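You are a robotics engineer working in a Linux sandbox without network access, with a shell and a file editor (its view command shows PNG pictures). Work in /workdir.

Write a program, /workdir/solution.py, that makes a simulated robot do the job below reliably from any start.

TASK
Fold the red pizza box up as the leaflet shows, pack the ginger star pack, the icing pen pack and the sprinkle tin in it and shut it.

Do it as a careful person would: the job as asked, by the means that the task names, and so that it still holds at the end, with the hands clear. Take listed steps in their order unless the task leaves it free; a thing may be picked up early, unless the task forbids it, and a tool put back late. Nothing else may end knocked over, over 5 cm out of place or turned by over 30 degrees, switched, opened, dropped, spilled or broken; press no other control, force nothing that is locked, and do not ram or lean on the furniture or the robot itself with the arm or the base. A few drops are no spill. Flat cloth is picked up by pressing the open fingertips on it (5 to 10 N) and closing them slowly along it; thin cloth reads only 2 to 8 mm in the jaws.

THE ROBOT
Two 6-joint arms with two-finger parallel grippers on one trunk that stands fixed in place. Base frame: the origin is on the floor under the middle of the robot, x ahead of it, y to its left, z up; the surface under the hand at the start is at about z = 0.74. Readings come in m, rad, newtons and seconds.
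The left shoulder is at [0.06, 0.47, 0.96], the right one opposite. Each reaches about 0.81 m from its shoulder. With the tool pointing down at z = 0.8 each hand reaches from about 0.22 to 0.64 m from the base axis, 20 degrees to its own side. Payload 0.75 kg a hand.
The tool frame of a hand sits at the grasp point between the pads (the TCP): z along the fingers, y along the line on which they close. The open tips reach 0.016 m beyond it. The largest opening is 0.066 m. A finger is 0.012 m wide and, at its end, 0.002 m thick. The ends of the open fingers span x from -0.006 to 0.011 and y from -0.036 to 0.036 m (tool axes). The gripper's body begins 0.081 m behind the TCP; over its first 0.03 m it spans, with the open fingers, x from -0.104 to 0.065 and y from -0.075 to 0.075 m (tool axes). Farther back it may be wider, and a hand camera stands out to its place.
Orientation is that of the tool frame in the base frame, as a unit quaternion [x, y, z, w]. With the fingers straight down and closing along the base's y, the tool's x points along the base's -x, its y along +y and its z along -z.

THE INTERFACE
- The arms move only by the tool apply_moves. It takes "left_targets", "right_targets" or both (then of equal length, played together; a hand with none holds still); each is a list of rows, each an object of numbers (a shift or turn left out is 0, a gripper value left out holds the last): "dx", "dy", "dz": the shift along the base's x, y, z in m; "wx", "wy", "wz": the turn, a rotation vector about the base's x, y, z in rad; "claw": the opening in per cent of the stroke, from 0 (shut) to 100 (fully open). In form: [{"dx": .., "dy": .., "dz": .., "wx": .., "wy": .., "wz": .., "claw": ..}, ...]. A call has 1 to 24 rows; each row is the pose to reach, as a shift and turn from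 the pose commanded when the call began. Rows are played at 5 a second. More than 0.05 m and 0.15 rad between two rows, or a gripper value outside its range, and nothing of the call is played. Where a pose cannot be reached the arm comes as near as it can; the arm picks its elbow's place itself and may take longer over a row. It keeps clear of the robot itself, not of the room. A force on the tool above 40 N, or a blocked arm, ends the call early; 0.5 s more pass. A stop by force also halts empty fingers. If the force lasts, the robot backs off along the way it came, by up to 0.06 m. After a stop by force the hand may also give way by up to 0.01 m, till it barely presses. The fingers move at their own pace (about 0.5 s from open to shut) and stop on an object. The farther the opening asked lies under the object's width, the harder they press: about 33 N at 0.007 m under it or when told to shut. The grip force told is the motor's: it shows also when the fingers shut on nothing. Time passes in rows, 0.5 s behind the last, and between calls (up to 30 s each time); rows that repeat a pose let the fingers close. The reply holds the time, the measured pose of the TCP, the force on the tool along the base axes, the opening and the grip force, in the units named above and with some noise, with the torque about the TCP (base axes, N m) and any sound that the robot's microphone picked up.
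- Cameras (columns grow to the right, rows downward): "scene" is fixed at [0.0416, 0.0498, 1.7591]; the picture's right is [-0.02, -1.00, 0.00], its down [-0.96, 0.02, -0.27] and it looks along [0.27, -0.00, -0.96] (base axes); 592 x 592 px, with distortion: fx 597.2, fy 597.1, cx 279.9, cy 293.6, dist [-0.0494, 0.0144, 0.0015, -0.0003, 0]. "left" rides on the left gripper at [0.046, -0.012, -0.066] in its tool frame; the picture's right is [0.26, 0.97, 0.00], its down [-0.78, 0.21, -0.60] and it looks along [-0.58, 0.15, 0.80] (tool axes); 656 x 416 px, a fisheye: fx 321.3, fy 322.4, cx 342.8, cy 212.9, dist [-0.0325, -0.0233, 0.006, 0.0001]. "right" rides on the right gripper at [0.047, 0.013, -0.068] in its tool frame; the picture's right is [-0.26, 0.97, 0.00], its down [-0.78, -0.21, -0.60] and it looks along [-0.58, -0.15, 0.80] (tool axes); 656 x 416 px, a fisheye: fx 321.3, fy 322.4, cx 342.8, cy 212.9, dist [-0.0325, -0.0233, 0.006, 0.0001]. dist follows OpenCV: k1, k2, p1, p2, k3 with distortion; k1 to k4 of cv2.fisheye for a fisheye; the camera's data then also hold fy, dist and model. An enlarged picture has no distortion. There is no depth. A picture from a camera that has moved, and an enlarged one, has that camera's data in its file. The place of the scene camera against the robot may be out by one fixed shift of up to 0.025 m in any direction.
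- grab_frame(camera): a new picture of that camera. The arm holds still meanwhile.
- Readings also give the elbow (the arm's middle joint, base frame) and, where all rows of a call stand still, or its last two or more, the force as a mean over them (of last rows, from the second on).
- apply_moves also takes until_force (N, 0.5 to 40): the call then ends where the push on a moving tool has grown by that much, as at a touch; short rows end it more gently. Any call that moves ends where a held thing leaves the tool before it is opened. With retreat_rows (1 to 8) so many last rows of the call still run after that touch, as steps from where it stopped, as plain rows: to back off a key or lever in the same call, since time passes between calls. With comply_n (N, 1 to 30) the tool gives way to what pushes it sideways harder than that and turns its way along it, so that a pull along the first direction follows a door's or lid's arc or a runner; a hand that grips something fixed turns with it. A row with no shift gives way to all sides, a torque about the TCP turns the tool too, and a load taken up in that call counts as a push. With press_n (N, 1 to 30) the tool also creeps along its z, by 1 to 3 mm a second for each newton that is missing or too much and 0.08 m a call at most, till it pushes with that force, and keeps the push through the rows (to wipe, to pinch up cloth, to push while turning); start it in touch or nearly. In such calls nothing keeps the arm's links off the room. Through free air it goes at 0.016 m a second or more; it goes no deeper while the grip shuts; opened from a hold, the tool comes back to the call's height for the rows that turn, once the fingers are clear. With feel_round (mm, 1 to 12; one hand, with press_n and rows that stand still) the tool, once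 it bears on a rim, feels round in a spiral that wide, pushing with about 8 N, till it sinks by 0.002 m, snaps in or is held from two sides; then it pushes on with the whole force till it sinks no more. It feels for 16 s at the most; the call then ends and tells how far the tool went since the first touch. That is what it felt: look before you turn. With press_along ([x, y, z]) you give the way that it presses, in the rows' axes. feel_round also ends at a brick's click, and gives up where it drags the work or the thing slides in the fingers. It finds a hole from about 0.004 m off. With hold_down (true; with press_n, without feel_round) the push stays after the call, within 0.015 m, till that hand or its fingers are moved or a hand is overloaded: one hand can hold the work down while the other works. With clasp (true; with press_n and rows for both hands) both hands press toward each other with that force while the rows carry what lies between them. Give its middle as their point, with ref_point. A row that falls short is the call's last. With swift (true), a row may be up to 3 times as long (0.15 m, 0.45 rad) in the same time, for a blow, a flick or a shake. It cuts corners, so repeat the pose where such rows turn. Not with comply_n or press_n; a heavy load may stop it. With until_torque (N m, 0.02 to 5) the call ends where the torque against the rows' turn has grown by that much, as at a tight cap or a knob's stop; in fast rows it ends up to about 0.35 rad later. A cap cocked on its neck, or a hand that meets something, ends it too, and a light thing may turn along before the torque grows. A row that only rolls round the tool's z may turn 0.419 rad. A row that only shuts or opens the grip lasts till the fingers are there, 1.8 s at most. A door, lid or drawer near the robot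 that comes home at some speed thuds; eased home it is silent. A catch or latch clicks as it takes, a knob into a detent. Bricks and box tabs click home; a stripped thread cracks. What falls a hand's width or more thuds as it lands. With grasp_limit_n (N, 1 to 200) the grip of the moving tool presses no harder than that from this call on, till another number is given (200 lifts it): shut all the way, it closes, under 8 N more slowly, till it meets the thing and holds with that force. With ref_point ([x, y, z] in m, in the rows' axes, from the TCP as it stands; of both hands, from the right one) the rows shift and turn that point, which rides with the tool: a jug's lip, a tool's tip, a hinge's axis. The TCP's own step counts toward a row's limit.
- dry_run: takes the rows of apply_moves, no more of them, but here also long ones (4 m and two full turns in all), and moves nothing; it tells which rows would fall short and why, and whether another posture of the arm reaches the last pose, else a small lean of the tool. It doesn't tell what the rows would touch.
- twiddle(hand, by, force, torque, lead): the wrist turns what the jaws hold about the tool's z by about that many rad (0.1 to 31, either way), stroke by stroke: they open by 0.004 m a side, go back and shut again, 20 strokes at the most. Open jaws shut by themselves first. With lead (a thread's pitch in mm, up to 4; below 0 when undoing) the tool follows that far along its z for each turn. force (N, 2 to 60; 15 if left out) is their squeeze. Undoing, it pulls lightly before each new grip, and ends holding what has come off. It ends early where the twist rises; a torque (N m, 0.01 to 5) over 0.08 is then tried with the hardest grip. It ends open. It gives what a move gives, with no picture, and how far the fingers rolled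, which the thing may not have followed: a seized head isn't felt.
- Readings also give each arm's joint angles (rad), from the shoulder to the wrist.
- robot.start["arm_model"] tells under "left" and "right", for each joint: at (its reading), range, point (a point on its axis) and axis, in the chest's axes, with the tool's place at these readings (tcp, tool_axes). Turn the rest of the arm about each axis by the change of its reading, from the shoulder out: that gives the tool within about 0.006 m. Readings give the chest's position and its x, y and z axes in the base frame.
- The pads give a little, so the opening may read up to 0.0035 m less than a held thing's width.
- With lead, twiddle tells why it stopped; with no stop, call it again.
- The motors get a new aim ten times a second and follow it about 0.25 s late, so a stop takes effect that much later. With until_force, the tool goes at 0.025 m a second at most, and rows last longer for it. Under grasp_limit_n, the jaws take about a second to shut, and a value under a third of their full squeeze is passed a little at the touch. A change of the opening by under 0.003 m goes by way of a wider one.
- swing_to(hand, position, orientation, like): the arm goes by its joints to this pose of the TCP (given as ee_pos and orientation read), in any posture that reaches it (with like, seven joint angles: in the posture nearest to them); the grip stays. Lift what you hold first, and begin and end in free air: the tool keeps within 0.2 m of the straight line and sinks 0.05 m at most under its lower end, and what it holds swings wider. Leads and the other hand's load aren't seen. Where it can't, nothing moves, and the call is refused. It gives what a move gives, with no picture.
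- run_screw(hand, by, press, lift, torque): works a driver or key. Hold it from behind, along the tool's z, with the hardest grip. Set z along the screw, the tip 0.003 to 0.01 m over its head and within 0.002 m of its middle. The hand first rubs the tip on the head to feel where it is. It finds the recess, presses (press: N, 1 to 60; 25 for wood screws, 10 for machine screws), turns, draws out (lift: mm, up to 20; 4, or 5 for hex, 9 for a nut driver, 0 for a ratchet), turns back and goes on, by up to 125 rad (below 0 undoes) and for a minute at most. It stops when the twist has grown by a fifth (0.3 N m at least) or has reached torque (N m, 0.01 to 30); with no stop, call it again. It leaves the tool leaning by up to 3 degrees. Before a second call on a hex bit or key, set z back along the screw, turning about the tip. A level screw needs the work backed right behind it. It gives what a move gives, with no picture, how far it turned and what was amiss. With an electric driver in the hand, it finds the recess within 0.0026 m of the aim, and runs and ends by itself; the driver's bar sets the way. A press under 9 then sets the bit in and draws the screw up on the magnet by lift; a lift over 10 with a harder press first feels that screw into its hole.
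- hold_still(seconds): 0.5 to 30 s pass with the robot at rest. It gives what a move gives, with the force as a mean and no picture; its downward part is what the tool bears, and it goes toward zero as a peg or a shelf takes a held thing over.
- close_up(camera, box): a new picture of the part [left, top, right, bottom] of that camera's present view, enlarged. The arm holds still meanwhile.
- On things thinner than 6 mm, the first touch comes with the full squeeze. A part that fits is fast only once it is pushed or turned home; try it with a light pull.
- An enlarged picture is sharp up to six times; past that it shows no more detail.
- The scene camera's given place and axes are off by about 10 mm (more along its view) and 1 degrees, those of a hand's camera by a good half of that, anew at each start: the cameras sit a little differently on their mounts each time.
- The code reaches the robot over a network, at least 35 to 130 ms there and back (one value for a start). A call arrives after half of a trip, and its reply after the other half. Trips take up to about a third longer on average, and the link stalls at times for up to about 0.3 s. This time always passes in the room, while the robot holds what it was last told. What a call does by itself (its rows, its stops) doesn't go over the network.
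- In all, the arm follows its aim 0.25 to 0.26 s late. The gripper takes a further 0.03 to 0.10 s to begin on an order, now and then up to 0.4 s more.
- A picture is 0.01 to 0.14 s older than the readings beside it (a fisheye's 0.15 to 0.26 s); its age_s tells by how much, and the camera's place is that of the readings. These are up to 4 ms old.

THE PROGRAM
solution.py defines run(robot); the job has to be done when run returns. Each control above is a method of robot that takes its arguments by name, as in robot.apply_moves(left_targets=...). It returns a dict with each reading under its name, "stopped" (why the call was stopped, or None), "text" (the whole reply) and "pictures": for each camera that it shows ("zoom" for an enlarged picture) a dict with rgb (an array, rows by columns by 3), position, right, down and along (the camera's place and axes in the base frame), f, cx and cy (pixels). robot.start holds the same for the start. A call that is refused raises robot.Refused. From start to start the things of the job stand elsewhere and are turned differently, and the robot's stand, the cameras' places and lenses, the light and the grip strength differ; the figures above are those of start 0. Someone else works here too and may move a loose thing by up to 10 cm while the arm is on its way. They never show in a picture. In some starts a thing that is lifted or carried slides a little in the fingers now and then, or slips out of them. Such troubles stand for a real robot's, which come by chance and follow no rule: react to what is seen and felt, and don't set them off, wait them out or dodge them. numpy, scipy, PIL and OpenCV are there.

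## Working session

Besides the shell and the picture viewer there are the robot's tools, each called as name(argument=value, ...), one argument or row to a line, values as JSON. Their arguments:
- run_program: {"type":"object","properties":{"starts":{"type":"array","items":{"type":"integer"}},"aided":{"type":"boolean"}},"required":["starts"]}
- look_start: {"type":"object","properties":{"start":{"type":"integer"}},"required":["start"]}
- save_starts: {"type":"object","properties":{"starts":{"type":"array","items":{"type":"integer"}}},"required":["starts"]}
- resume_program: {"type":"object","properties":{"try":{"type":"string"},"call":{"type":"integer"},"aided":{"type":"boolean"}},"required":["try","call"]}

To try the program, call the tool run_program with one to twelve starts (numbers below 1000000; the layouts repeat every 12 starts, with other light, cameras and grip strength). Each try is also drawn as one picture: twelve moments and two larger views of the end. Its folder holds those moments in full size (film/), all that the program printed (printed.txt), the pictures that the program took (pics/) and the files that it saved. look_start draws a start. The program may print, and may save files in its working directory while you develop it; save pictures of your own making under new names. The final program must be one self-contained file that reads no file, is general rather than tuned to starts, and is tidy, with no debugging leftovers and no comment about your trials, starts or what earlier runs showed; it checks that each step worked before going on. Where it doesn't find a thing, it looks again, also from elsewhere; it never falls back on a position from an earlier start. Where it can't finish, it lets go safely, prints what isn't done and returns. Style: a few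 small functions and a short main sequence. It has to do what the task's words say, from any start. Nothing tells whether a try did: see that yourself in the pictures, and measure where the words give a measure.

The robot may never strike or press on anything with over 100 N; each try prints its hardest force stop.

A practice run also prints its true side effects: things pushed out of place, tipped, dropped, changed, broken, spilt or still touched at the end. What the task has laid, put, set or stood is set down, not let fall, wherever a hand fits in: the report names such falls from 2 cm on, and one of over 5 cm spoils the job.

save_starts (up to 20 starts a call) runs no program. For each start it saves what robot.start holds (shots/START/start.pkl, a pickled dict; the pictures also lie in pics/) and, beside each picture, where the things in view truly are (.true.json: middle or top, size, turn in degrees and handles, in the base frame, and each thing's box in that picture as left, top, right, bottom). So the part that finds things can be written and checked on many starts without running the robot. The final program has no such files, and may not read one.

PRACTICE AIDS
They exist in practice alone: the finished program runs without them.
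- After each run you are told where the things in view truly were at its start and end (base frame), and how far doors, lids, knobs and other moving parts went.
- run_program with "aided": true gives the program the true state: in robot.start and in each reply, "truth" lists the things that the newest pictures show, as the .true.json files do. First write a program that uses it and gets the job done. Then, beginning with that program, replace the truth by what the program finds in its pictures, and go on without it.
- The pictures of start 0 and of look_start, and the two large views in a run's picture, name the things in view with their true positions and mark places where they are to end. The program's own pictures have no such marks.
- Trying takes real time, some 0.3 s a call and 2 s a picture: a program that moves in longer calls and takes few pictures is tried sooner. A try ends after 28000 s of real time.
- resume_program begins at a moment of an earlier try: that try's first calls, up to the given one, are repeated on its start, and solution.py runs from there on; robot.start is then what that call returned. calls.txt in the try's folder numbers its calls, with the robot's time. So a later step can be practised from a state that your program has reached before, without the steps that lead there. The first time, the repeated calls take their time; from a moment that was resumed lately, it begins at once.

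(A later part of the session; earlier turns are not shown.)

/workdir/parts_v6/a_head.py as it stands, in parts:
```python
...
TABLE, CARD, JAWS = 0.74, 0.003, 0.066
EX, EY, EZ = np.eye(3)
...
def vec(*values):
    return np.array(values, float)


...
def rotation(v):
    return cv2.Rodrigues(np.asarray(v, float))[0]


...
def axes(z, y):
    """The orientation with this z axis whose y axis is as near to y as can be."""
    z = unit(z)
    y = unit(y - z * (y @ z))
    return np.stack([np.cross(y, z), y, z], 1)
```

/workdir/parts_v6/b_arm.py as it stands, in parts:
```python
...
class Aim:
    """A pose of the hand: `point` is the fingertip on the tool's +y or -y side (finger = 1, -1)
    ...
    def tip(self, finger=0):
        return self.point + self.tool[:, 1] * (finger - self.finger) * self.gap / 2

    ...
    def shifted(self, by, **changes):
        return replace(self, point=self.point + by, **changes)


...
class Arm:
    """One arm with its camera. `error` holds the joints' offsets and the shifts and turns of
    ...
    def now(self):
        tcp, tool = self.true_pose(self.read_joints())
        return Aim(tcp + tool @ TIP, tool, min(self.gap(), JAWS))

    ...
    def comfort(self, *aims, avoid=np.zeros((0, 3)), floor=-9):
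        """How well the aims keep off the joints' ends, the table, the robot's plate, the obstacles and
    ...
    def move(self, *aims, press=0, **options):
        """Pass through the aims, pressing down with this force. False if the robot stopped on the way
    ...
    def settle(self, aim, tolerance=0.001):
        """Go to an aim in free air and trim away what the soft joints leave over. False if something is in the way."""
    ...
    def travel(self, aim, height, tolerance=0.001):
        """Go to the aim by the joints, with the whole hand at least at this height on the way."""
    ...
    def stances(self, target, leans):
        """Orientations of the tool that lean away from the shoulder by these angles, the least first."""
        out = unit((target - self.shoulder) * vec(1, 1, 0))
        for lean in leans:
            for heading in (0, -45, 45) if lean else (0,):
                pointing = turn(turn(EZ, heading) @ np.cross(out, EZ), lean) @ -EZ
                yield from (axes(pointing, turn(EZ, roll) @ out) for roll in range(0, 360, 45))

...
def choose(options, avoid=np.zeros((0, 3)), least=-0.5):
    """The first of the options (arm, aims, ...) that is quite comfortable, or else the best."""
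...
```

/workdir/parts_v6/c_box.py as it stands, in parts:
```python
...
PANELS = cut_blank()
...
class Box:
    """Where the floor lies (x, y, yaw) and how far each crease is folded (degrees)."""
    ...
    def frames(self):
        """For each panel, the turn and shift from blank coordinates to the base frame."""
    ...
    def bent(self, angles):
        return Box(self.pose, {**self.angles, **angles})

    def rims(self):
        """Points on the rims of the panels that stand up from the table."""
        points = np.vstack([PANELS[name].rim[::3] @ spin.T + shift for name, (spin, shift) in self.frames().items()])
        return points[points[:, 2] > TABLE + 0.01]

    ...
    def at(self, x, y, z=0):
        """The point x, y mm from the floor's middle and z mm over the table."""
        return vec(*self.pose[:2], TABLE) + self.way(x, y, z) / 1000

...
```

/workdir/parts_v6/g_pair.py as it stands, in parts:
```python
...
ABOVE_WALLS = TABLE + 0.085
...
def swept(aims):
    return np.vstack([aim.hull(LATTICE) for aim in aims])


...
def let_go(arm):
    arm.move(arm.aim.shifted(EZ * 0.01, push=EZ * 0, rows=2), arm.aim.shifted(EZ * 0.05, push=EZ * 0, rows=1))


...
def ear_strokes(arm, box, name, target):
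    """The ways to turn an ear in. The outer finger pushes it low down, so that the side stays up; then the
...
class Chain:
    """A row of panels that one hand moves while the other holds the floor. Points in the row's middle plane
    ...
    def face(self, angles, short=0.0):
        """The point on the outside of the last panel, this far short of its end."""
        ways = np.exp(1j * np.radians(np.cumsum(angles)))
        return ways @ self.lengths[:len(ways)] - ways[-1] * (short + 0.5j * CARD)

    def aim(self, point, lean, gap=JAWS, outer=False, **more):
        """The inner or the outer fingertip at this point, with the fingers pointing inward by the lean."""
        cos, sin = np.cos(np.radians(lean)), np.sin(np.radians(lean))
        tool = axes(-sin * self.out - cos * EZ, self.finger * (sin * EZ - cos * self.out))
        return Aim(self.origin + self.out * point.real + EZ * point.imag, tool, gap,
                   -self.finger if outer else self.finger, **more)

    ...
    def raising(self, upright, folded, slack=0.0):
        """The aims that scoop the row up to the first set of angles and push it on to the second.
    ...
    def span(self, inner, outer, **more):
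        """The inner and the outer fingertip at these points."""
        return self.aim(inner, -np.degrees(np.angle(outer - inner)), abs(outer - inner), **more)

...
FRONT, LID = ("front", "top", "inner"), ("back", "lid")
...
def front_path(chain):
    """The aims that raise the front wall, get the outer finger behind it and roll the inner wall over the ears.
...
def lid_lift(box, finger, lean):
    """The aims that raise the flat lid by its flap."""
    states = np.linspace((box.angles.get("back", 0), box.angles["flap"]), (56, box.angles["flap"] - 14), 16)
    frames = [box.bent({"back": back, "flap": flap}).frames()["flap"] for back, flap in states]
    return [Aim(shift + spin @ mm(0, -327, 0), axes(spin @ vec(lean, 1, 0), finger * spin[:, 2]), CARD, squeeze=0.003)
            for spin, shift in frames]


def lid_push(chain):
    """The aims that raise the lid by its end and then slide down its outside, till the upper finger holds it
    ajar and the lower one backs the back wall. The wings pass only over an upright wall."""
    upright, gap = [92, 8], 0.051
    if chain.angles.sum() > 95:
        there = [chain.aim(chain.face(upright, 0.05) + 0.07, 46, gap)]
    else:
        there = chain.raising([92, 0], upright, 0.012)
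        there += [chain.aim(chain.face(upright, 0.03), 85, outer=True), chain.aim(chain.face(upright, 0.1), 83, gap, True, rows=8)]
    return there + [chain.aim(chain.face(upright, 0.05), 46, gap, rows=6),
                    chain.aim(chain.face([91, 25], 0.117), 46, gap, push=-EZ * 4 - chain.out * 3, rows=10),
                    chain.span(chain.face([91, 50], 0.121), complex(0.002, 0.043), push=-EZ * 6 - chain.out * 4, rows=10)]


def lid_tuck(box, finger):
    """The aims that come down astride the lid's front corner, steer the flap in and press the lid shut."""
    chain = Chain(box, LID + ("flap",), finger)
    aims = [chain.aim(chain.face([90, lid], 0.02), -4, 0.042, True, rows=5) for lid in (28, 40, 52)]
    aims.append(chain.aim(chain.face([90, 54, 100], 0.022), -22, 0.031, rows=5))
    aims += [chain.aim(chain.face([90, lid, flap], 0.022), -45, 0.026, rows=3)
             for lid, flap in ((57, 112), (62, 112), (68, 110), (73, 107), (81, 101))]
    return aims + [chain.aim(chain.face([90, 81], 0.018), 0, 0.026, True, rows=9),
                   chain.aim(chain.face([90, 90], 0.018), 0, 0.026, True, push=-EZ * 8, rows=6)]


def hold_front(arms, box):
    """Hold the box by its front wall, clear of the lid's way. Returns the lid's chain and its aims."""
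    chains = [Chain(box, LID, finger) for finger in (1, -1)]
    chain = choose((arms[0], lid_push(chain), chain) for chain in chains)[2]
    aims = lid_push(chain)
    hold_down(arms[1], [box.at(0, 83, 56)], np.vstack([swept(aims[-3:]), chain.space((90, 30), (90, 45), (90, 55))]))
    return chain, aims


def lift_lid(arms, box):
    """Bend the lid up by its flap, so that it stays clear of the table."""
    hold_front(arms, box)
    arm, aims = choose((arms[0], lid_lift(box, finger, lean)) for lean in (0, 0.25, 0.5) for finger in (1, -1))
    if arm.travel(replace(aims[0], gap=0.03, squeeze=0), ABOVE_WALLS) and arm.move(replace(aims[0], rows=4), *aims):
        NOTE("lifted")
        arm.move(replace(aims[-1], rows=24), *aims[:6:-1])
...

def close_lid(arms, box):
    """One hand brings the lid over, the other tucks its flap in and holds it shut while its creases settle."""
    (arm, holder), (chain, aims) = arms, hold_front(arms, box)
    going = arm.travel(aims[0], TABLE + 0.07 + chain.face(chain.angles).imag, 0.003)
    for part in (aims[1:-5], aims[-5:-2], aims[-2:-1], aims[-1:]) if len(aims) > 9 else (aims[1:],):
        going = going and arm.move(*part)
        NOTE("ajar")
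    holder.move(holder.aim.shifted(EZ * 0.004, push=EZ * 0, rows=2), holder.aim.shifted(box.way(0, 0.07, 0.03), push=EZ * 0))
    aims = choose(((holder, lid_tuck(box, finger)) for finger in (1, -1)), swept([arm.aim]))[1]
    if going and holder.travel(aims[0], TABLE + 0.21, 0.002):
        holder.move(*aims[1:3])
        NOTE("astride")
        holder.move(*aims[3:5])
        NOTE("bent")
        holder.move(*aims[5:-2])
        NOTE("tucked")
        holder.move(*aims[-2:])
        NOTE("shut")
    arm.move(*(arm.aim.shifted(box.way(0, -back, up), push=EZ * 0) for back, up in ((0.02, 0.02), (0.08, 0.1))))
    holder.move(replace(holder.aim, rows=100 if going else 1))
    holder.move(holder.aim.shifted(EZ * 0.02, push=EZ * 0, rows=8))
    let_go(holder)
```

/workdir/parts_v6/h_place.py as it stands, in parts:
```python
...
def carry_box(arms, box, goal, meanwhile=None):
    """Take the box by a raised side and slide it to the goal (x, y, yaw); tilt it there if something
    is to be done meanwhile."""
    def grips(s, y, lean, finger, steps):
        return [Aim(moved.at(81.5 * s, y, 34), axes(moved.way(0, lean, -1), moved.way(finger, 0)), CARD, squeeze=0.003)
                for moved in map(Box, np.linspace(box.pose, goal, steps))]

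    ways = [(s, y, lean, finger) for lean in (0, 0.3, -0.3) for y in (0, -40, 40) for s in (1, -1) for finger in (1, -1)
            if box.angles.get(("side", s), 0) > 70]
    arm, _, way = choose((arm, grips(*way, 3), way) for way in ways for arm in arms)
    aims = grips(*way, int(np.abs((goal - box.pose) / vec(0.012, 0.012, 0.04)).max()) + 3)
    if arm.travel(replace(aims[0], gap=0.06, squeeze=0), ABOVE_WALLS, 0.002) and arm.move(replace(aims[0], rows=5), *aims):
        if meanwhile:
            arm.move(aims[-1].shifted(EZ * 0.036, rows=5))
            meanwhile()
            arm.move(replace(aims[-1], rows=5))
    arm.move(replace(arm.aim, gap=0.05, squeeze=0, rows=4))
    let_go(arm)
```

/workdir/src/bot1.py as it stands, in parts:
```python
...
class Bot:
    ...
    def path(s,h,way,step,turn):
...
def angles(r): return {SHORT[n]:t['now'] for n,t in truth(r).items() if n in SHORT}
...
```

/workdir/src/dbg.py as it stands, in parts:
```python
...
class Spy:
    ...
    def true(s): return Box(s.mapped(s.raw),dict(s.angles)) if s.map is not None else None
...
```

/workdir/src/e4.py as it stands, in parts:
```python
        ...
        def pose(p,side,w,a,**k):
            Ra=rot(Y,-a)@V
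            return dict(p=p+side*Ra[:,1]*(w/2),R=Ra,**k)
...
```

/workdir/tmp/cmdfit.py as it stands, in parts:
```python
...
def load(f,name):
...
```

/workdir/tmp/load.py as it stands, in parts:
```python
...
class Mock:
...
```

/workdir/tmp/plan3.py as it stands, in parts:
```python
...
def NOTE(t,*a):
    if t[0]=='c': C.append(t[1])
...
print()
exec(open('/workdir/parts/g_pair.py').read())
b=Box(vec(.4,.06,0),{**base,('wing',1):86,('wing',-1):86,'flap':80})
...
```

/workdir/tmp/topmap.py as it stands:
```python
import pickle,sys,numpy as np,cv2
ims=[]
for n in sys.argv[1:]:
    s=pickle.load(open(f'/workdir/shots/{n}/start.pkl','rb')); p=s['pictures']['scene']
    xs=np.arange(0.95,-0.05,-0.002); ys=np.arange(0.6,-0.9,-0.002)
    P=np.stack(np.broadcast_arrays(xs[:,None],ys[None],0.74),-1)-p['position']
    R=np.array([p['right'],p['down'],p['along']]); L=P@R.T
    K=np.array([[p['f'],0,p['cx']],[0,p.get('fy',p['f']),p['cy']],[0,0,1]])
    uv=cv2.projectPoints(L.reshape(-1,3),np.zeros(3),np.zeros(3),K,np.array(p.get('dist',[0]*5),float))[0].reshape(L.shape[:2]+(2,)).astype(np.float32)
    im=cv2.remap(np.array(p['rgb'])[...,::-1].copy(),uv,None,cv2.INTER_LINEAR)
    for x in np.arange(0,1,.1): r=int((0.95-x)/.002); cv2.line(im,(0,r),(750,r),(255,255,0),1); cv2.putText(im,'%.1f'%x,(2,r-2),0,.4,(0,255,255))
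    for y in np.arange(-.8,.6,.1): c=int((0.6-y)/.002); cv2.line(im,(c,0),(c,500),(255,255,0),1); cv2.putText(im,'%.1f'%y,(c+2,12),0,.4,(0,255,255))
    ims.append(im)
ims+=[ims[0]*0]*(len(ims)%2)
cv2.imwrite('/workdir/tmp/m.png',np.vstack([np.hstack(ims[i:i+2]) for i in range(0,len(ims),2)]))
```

```bash
cd /workdir && python3 - <<'E'
p='parts/g_pair.py'; s=open(p).read()
old=s[s.index("def lid_push(chain):"):s.index("def hold_front(arms, box):")]
new='''def lid_push(chain):
    """The aims that raise the lid by its end and then slide down its outside, till the upper finger holds it
    ajar and the lower one backs the back wall. The wings pass only over an upright wall, so a lid whose
    crease has been bent before is left alone till the wall is up."""
    upright, gap, behind = [92, 8], 0.051, complex(0.002, 0.043)
    aims = [chain.aim(chain.face(upright, 0.1) + 0.07, 83, gap, True)]
    if chain.angles.sum() < 95:
        aims = chain.raising([92, 0], upright, 0.012) + [chain.aim(chain.face(upright, 0.03), 85, outer=True)]
    aims.append(chain.aim(chain.face(upright, 0.1), 83, gap, True, rows=8))
    if chain.angles.sum() < 50:
        aims += [chain.aim(chain.face(upright, 0.05), 46, gap, rows=6),
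                 chain.aim(chain.face([91, 25], 0.117), 46, gap, push=-EZ * 4 - chain.out * 3, rows=10)]
    else:
        aims += [chain.aim(behind + 0.02 - 0.005j, 68, gap, True, rows=12),
                 chain.aim(behind - 0.002j, 66, gap, True, push=-chain.out * 4, rows=8)]
    return aims + [chain.span(chain.face([91, 50], 0.121), behind, push=-EZ * 6 - chain.out * 4, rows=10)]


def lid_tuck(chain):
    """The aims that come down astride the lid's front corner, steer the flap in and press the lid shut."""
    aims = [chain.aim(chain.face([90, lid], 0.02), -4, 0.042, True, rows=5) for lid in (28, 40, 52)]
    aims.append(chain.aim(chain.face([90, 54, 100], 0.022), -22, 0.031, push=chain.out * 3, rows=5))
    aims += [chain.aim(chain.face([90, lid, flap], 0.022), -45, 0.026, push=chain.out * force, rows=3)
             for lid, flap, force in ((57, 114, 6), (62, 115, 7), (68, 114, 7), (74, 111, 6), (81, 103, 3))]
    return aims + [chain.aim(chain.face([90, 81], 0.018), 0, 0.026, True, rows=9),
                   chain.aim(chain.face([90, 90], 0.018), 0, 0.026, True, push=-EZ * 8, rows=6)]


def steer_in(arm, aims, inward):
    """Steer the flap into the box. If it lands on the front wall, go back and bend it farther."""
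    for extra in (0, 0.004, 0.008):
        way = [aim.shifted(inward * extra) for aim in aims]
        if arm.move(*way, way[-1]) and arm.now().point[2] < way[-1].tip()[2] + 0.007:
            NOTE("tucked")
            return True
        NOTE("blocked")
        arm.move(*way[2::-1])
    return False


'''
s=s.replace(old,new)
old=s[s.index("def close_lid(arms, box):"):]
new='''def close_lid(arms, box):
    """One hand brings the lid over, the other tucks its flap in and holds it shut while its creases settle."""
    (arm, holder), (chain, aims) = arms, hold_front(arms, box)
    going = arm.travel(aims[0], TABLE + 0.07 + chain.face(chain.angles).imag, 0.003) and arm.move(*aims[1:])
    NOTE("ajar")
    holder.move(holder.aim.shifted(EZ * 0.004, push=EZ * 0, rows=2), holder.aim.shifted(box.way(0, 0.07, 0.03), push=EZ * 0))
    aims = choose(((holder, lid_tuck(Chain(box, LID + ("flap",), finger))) for finger in (1, -1)), swept([arm.aim]))[1]
    going = going and holder.travel(aims[0], TABLE + 0.21, 0.002) and holder.move(*aims[1:4]) \\
        and steer_in(holder, aims[4:-2], chain.out) and holder.move(*aims[-2:])
    NOTE("shut")
    arm.move(*(arm.aim.shifted(box.way(0, -back, up), push=EZ * 0) for back, up in ((0.02, 0.02), (0.08, 0.1))))
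    holder.move(replace(holder.aim, rows=100 if going else 1))
    holder.move(holder.aim.shifted(EZ * 0.02, push=EZ * 0, rows=8))
    let_go(holder)
'''
s=s.replace(old,new)
open(p,'w').write(s)
p='parts/h_place.py'; s=open(p).read()
s=s.replace('''    arm, _, way = choose((arm, grips(*way, 3), way) for way in ways for arm in arms)
''','''    rims = box.rims()
    arm, _, way = choose(((arm, grips(*way, 3), way) for way in ways for arm in arms), rims[rims[:, 2] > TABLE + 0.08])
''')
s=s.replace('''    if arm.travel(replace(aims[0], gap=0.06, squeeze=0), ABOVE_WALLS, 0.002) and arm.move(replace(aims[0], rows=5), *aims):''','''    height = max(ABOVE_WALLS, rims[:, 2].max() + 0.02)
    if arm.travel(replace(aims[0], gap=0.06, squeeze=0), height, 0.002) and arm.move(replace(aims[0], rows=5), *aims):''')
open(p,'w').write(s)
E
./mk.sh log && python3 tmp/dry.py 1 2>&1 | tail -16 | cut -c1-160; python3 - <<'E'
import json,glob
for n in range(12):
    TT={}
    for f in glob.glob(f'/workdir/shots/{n}/pics/*.true.json'):
        j=json.load(open(f)); TT.update({t['name']:t for t in (j['things'] if isinstance(j,dict) else j)})
    print(n,[(k[:4],v.get('centre')[:2],v.get('yaw')) for k,v in TT.items() if k in('leaflet','red pizza box')])
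E
python3 tmp/topmap.py 0 1 2 3 4 5 6 7 9 10 11 12 && python3 -c "
import cv2; im=cv2.imread('/workdir/tmp/m.png'); import numpy as np
t=[im[r*500:(r+1)*500,c*750:(c+1)*750] for r in range(6) for c in range(2)]
cv2.imwrite('/workdir/tmp/m.png',cv2.resize(np.vstack([np.hstack(t[i:i+3]) for i in range(0,12,3)]),None,fx=.6,fy=.6,interpolation=cv2.INTER_AREA))"
```

```text
close_lid
     ajar  | r [  0 -71  63] e[0 0 0] w51 G0 F[0 0 0]
     tucked  | l [ 0 65 67] e[0 0 0] w26 G0 F[ 0  0 -1]
     shut  | l [ 0 72 56] e[0 0 0] w26 G0 F[ 0  0 -1] => #48 t1961 q0.90 400 60 0 back=60 lid=30
close_lid
     ajar  | r [  0 -71  63] e[0 0 0] w51 G0 F[0 0 0]
     tucked  | l [ 0 65 67] e[0 0 0] w26 G0 F[ 0  0 -1]
     shut  | l [ 0 72 56] e[0 0 0] w26 G0 F[ 0  0 -1] => #49 t2067 q0.90 400 60 0 back=85 lid=55
close_lid
     ajar  | r [  0 -71  63] e[0 0 0] w51 G0 F[0 0 0]
     tucked  | l [ 0 65 67] e[0 0 0] w26 G0 F[ 0  0 -1]
     shut  | l [ 0 72 56] e[0 0 0] w26 G0 F[ 0  0 -1] => #50 t2164 q0.90 400 60 0 back=90 lid=90
The box is folded, packed and shut.

END t2180 real29    
835 calls 2180.2999999999993
0 [('red ', [0.315, -0.044], -179.0)]
1 [('red ', [0.404, -0.022], -171.0)]
2 [('red ', [0.4, -0.038], -159.0)]
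3 [('red ', [0.384, -0.041], -149.0)]
4 [('red ', [0.502, -0.028], -179.0)]
5 [('red ', [0.438, -0.076], 159.0)]
6 [('red ', [0.462, -0.006], 158.0)]
7 [('red ', [0.446, -0.072], 169.0)]
8 [('red ', [0.422, -0.311], 130.0), ('leaf', [0.534, -0.526], -137.0)]
9 [('red ', [0.419, 0.004], -177.0)]
10 [('red ', [0.398, -0.049], -174.0)]
11 [('red ', [0.365, -0.057], -143.0)]
```

View /workdir/tmp/m.png

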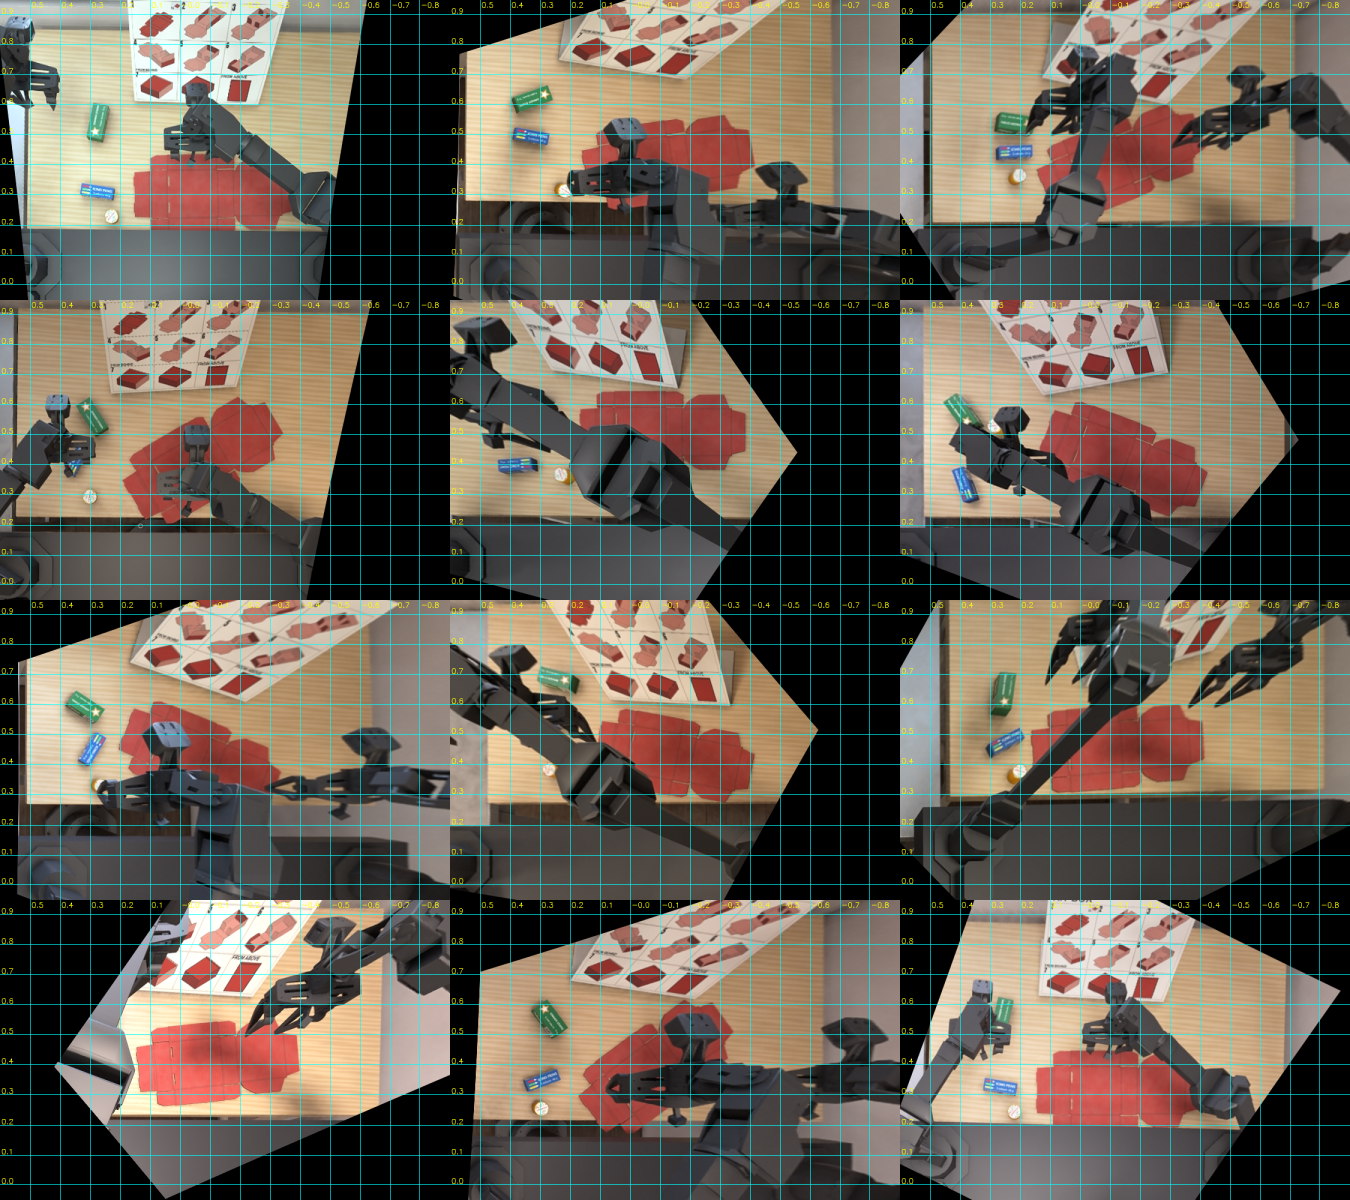

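```bash
cd /workdir; nproc; cat > tmp/plan8.py <<'E'
import sys; sys.path.insert(0,'/workdir/tmp')
from load import *
from multiprocessing import Pool
m=Mock(8); R,L=Arm(m,'right'),Arm(m,'left'); R.other,L.other=L,R; arms=(R,L)
def sd(p): return (p[...,0]+p[...,1])/2**.5,(p[...,0]-p[...,1]-.4)/2**.5
u,n=vec(.731,.682,0),vec(.682,-.731,0)
LEAF=np.array([vec(.534,-.526,TABLE)+u*a+n*(-.097+.193*t)+EZ*.265*t for a in np.linspace(-.21,.21,22) for t in np.linspace(0,1,16)])
R.obstacles=L.obstacles=LEAF
def best(options,avoid=np.zeros((0,3))):
    b=-9
    for o in options:
        b=max(b,o[0].comfort(*o[1],avoid=avoid,floor=b))
        if b>.8: break
    return b
S={('side',s):88 for s in(1,-1)}; E={('ear',s,e):88 for s in(1,-1) for e in(1,-1)}; F={'front':90,'top':90,'inner':90}; W={('wing',1):90,('wing',-1):90,'flap':80}
def hold(arm,pts): return best((arm,[Aim(p,t,0)]) for p in pts if sd(p)[1]>.01 for t in arm.stances(p,(0,15,30,45)))
def test(a):
    s,d,yaw=a; pose=vec((s*2**.5+.4+d*2**.5)/2,(s*2**.5-.4-d*2**.5)/2,np.radians(yaw)); b=Box(pose,S)
    pts=np.vstack([PANELS[k].rim[::3]@sp.T+sh for k,(sp,sh) in b.frames().items()]); clear=np.linalg.norm(pts[:,None]-LEAF[::16][None],axis=-1).min()*np.sign(.5-np.any((sd(pts)[1]>.372)&(sd(pts)[0]<.22)))
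    if clear<.005: return None
    r={}
    r['hL']=hold(L,[b.at(0,y,3) for y in(60,0,115,170)])
    for e in(-1,1):
        for s_ in(1,-1): r['e%s%s'%('+-'[s_<0],'+-'[e<0])]=best((o[0],o[1][::3]) for o in ear_strokes(arms[e>0],b,('ear',s_,e),164))
    b=b.bent(E); r['roll']=best((L,front_path(Chain(b.bent(dict(zip(FRONT,(6,3,3)))),FRONT,f))[::3]) for f in(1,-1))
    b=b.bent({**F,**W}); r['hF']=hold(L,[b.at(x,83,56) for x in(0,50)])
    r['put']=min(best((R,[Aim(b.at(0,y,15),rotation(EZ*(pose[2]+k*np.pi))@axes(vec(l,0,-1),EY))]) for l in(0,.25,-.25) for k in(0,1)) for y in(25,-56))
    r['lift']=best((R,lid_lift(b,f,l)[::3]) for l in(0,.25,.5) for f in(1,-1))
    b=b.bent({'back':16}); r['push']=best((R,lid_push(Chain(b,LID,f))[::2]) for f in(1,-1))
    r['tuck']=best((L,lid_tuck(Chain(b,LID+('flap',),f))) for f in(1,-1))
    return 's%.2f d%.2f yaw%3d (%.3f %.3f) cl%3.0f '%(s,d,yaw,*pose[:2],clear*1e3)+' '.join('%s %4.1f'%(k,max(v,-2)) for k,v in r.items())
if __name__=='__main__':
  with Pool(8) as p:
    for t in p.map(test,list(product((.2,.26,.32,.38),(.03,.06,.09),(-20,-5,10,25)))):
        if t: print(t)
E
time python3 tmp/plan8.py
```

```text
2multiprocessing.pool.RemoteTraceback: 
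"""
Traceback (most recent call last):
  File "/workdir/tmp/plan8.py", line 24, in test
    for s_ in(1,-1): r['e%s%s'%('+-'[s_<0],'+-'[e<0])]=best((o[0],o[1][::3]) for o in ear_strokes(arms[e>0],b,('ear',s_,e),164))
                                                       ~~~~^^^^^^^^^^^^^^^^^^^^^^^^^^^^^^^^^^^^^^^^^^^^^^^^^^^^^^^^^^^^^^^^^^^^^
  File "/workdir/tmp/plan8.py", line 11, in best
    for o in options:
             ^^^^^^^
  File "/workdir/tmp/plan8.py", line 24, in <genexpr>
    for s_ in(1,-1): r['e%s%s'%('+-'[s_<0],'+-'[e<0])]=best((o[0],o[1][::3]) for o in ear_strokes(arms[e>0],b,('ear',s_,e),164))
                                                                                      ~~~~~~~~~~~^^^^^^^^^^^^^^^^^^^^^^^^^^^^^^
  File "<string>", line 949, in ear_strokes
KeyError: ('ear', 1, -1)
"""

The above exception was the direct cause of the following exception:

Traceback (most recent call last):
  File "/workdir/tmp/plan8.py", line 34, in <module>
    for t in p.map(test,list(product((.2,.26,.32,.38),(.03,.06,.09),(-20,-5,10,25)))):
             ~~~~~^^^^^^^^^^^^^^^^^^^^^^^^^^^^^^^^^^^^^^^^^^^^^^^^^^^^^^^^^^^^^^^^^^^
KeyError: ('ear', 1, -1)

real	0m3.303s
user	0m3.340s
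sys	0m0.448s
```

```bash
cd /workdir; ls; wc -l parts/*
```

```text
__pycache__
last.sh
mk.sh
mont.py
parts
parts_v1
parts_v2
parts_v3
parts_v4
parts_v5
parts_v6
pics
runs
shots
solution.py
src
start0
tmp
Run 043: DWELL matters (8 s at 147 -> rest 85; quick 160 -> 86). Hard side press bends ears back -33 (then finger lands on them). New ear stroke OK 6/7 (jam = outer finger hits side end; more clearance). Tilt+prop scoop works, top breaks first; hand-over must open with small lean (outer finger dragged chain). Scoop hand hits items if box y>-.04. Lid push+tuck works; back wall stays up. carry only if side>=75.
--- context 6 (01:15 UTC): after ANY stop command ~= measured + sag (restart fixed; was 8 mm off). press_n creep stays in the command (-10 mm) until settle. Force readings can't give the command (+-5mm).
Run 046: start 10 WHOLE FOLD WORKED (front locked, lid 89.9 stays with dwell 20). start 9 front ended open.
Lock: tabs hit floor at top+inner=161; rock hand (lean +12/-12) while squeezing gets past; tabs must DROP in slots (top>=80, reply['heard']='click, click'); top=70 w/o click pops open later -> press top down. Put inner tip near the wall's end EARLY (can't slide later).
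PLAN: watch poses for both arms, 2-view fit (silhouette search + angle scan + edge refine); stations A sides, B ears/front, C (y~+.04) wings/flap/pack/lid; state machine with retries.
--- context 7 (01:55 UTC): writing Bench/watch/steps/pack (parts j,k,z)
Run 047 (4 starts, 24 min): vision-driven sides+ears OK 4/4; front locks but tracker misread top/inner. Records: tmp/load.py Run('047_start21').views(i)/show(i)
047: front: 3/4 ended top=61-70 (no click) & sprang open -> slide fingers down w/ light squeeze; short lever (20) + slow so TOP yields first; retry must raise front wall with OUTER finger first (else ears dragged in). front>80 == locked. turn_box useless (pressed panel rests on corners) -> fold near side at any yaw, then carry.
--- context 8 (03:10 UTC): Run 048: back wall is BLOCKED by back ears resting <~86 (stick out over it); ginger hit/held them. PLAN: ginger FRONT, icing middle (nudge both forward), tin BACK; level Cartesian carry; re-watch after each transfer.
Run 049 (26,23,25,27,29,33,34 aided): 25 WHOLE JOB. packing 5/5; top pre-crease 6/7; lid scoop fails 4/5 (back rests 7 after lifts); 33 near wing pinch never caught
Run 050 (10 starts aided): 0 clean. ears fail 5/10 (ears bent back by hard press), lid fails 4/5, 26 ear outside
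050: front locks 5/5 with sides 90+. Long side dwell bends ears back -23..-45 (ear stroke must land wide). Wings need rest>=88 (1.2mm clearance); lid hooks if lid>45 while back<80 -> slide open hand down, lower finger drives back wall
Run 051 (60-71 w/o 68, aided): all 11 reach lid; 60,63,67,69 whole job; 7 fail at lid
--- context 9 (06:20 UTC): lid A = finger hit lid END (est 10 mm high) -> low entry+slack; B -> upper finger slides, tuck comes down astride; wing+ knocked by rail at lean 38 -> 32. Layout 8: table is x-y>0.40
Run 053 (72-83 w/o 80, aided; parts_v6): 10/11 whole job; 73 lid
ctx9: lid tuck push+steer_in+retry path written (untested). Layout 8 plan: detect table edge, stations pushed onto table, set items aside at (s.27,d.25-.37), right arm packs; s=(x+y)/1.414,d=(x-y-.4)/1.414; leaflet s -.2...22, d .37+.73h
   47 parts/a_head.py
  301 parts/b_arm.py
  116 parts/c_box.py
  200 parts/d_see.py
  116 parts/e_calibrate.py
  118 parts/f_fold.py
  303 parts/g_pair.py
   37 parts/h_place.py
  169 parts/i_things.py
  160 parts/j_bench.py
   17 parts/z_run.py
 1584 total
```

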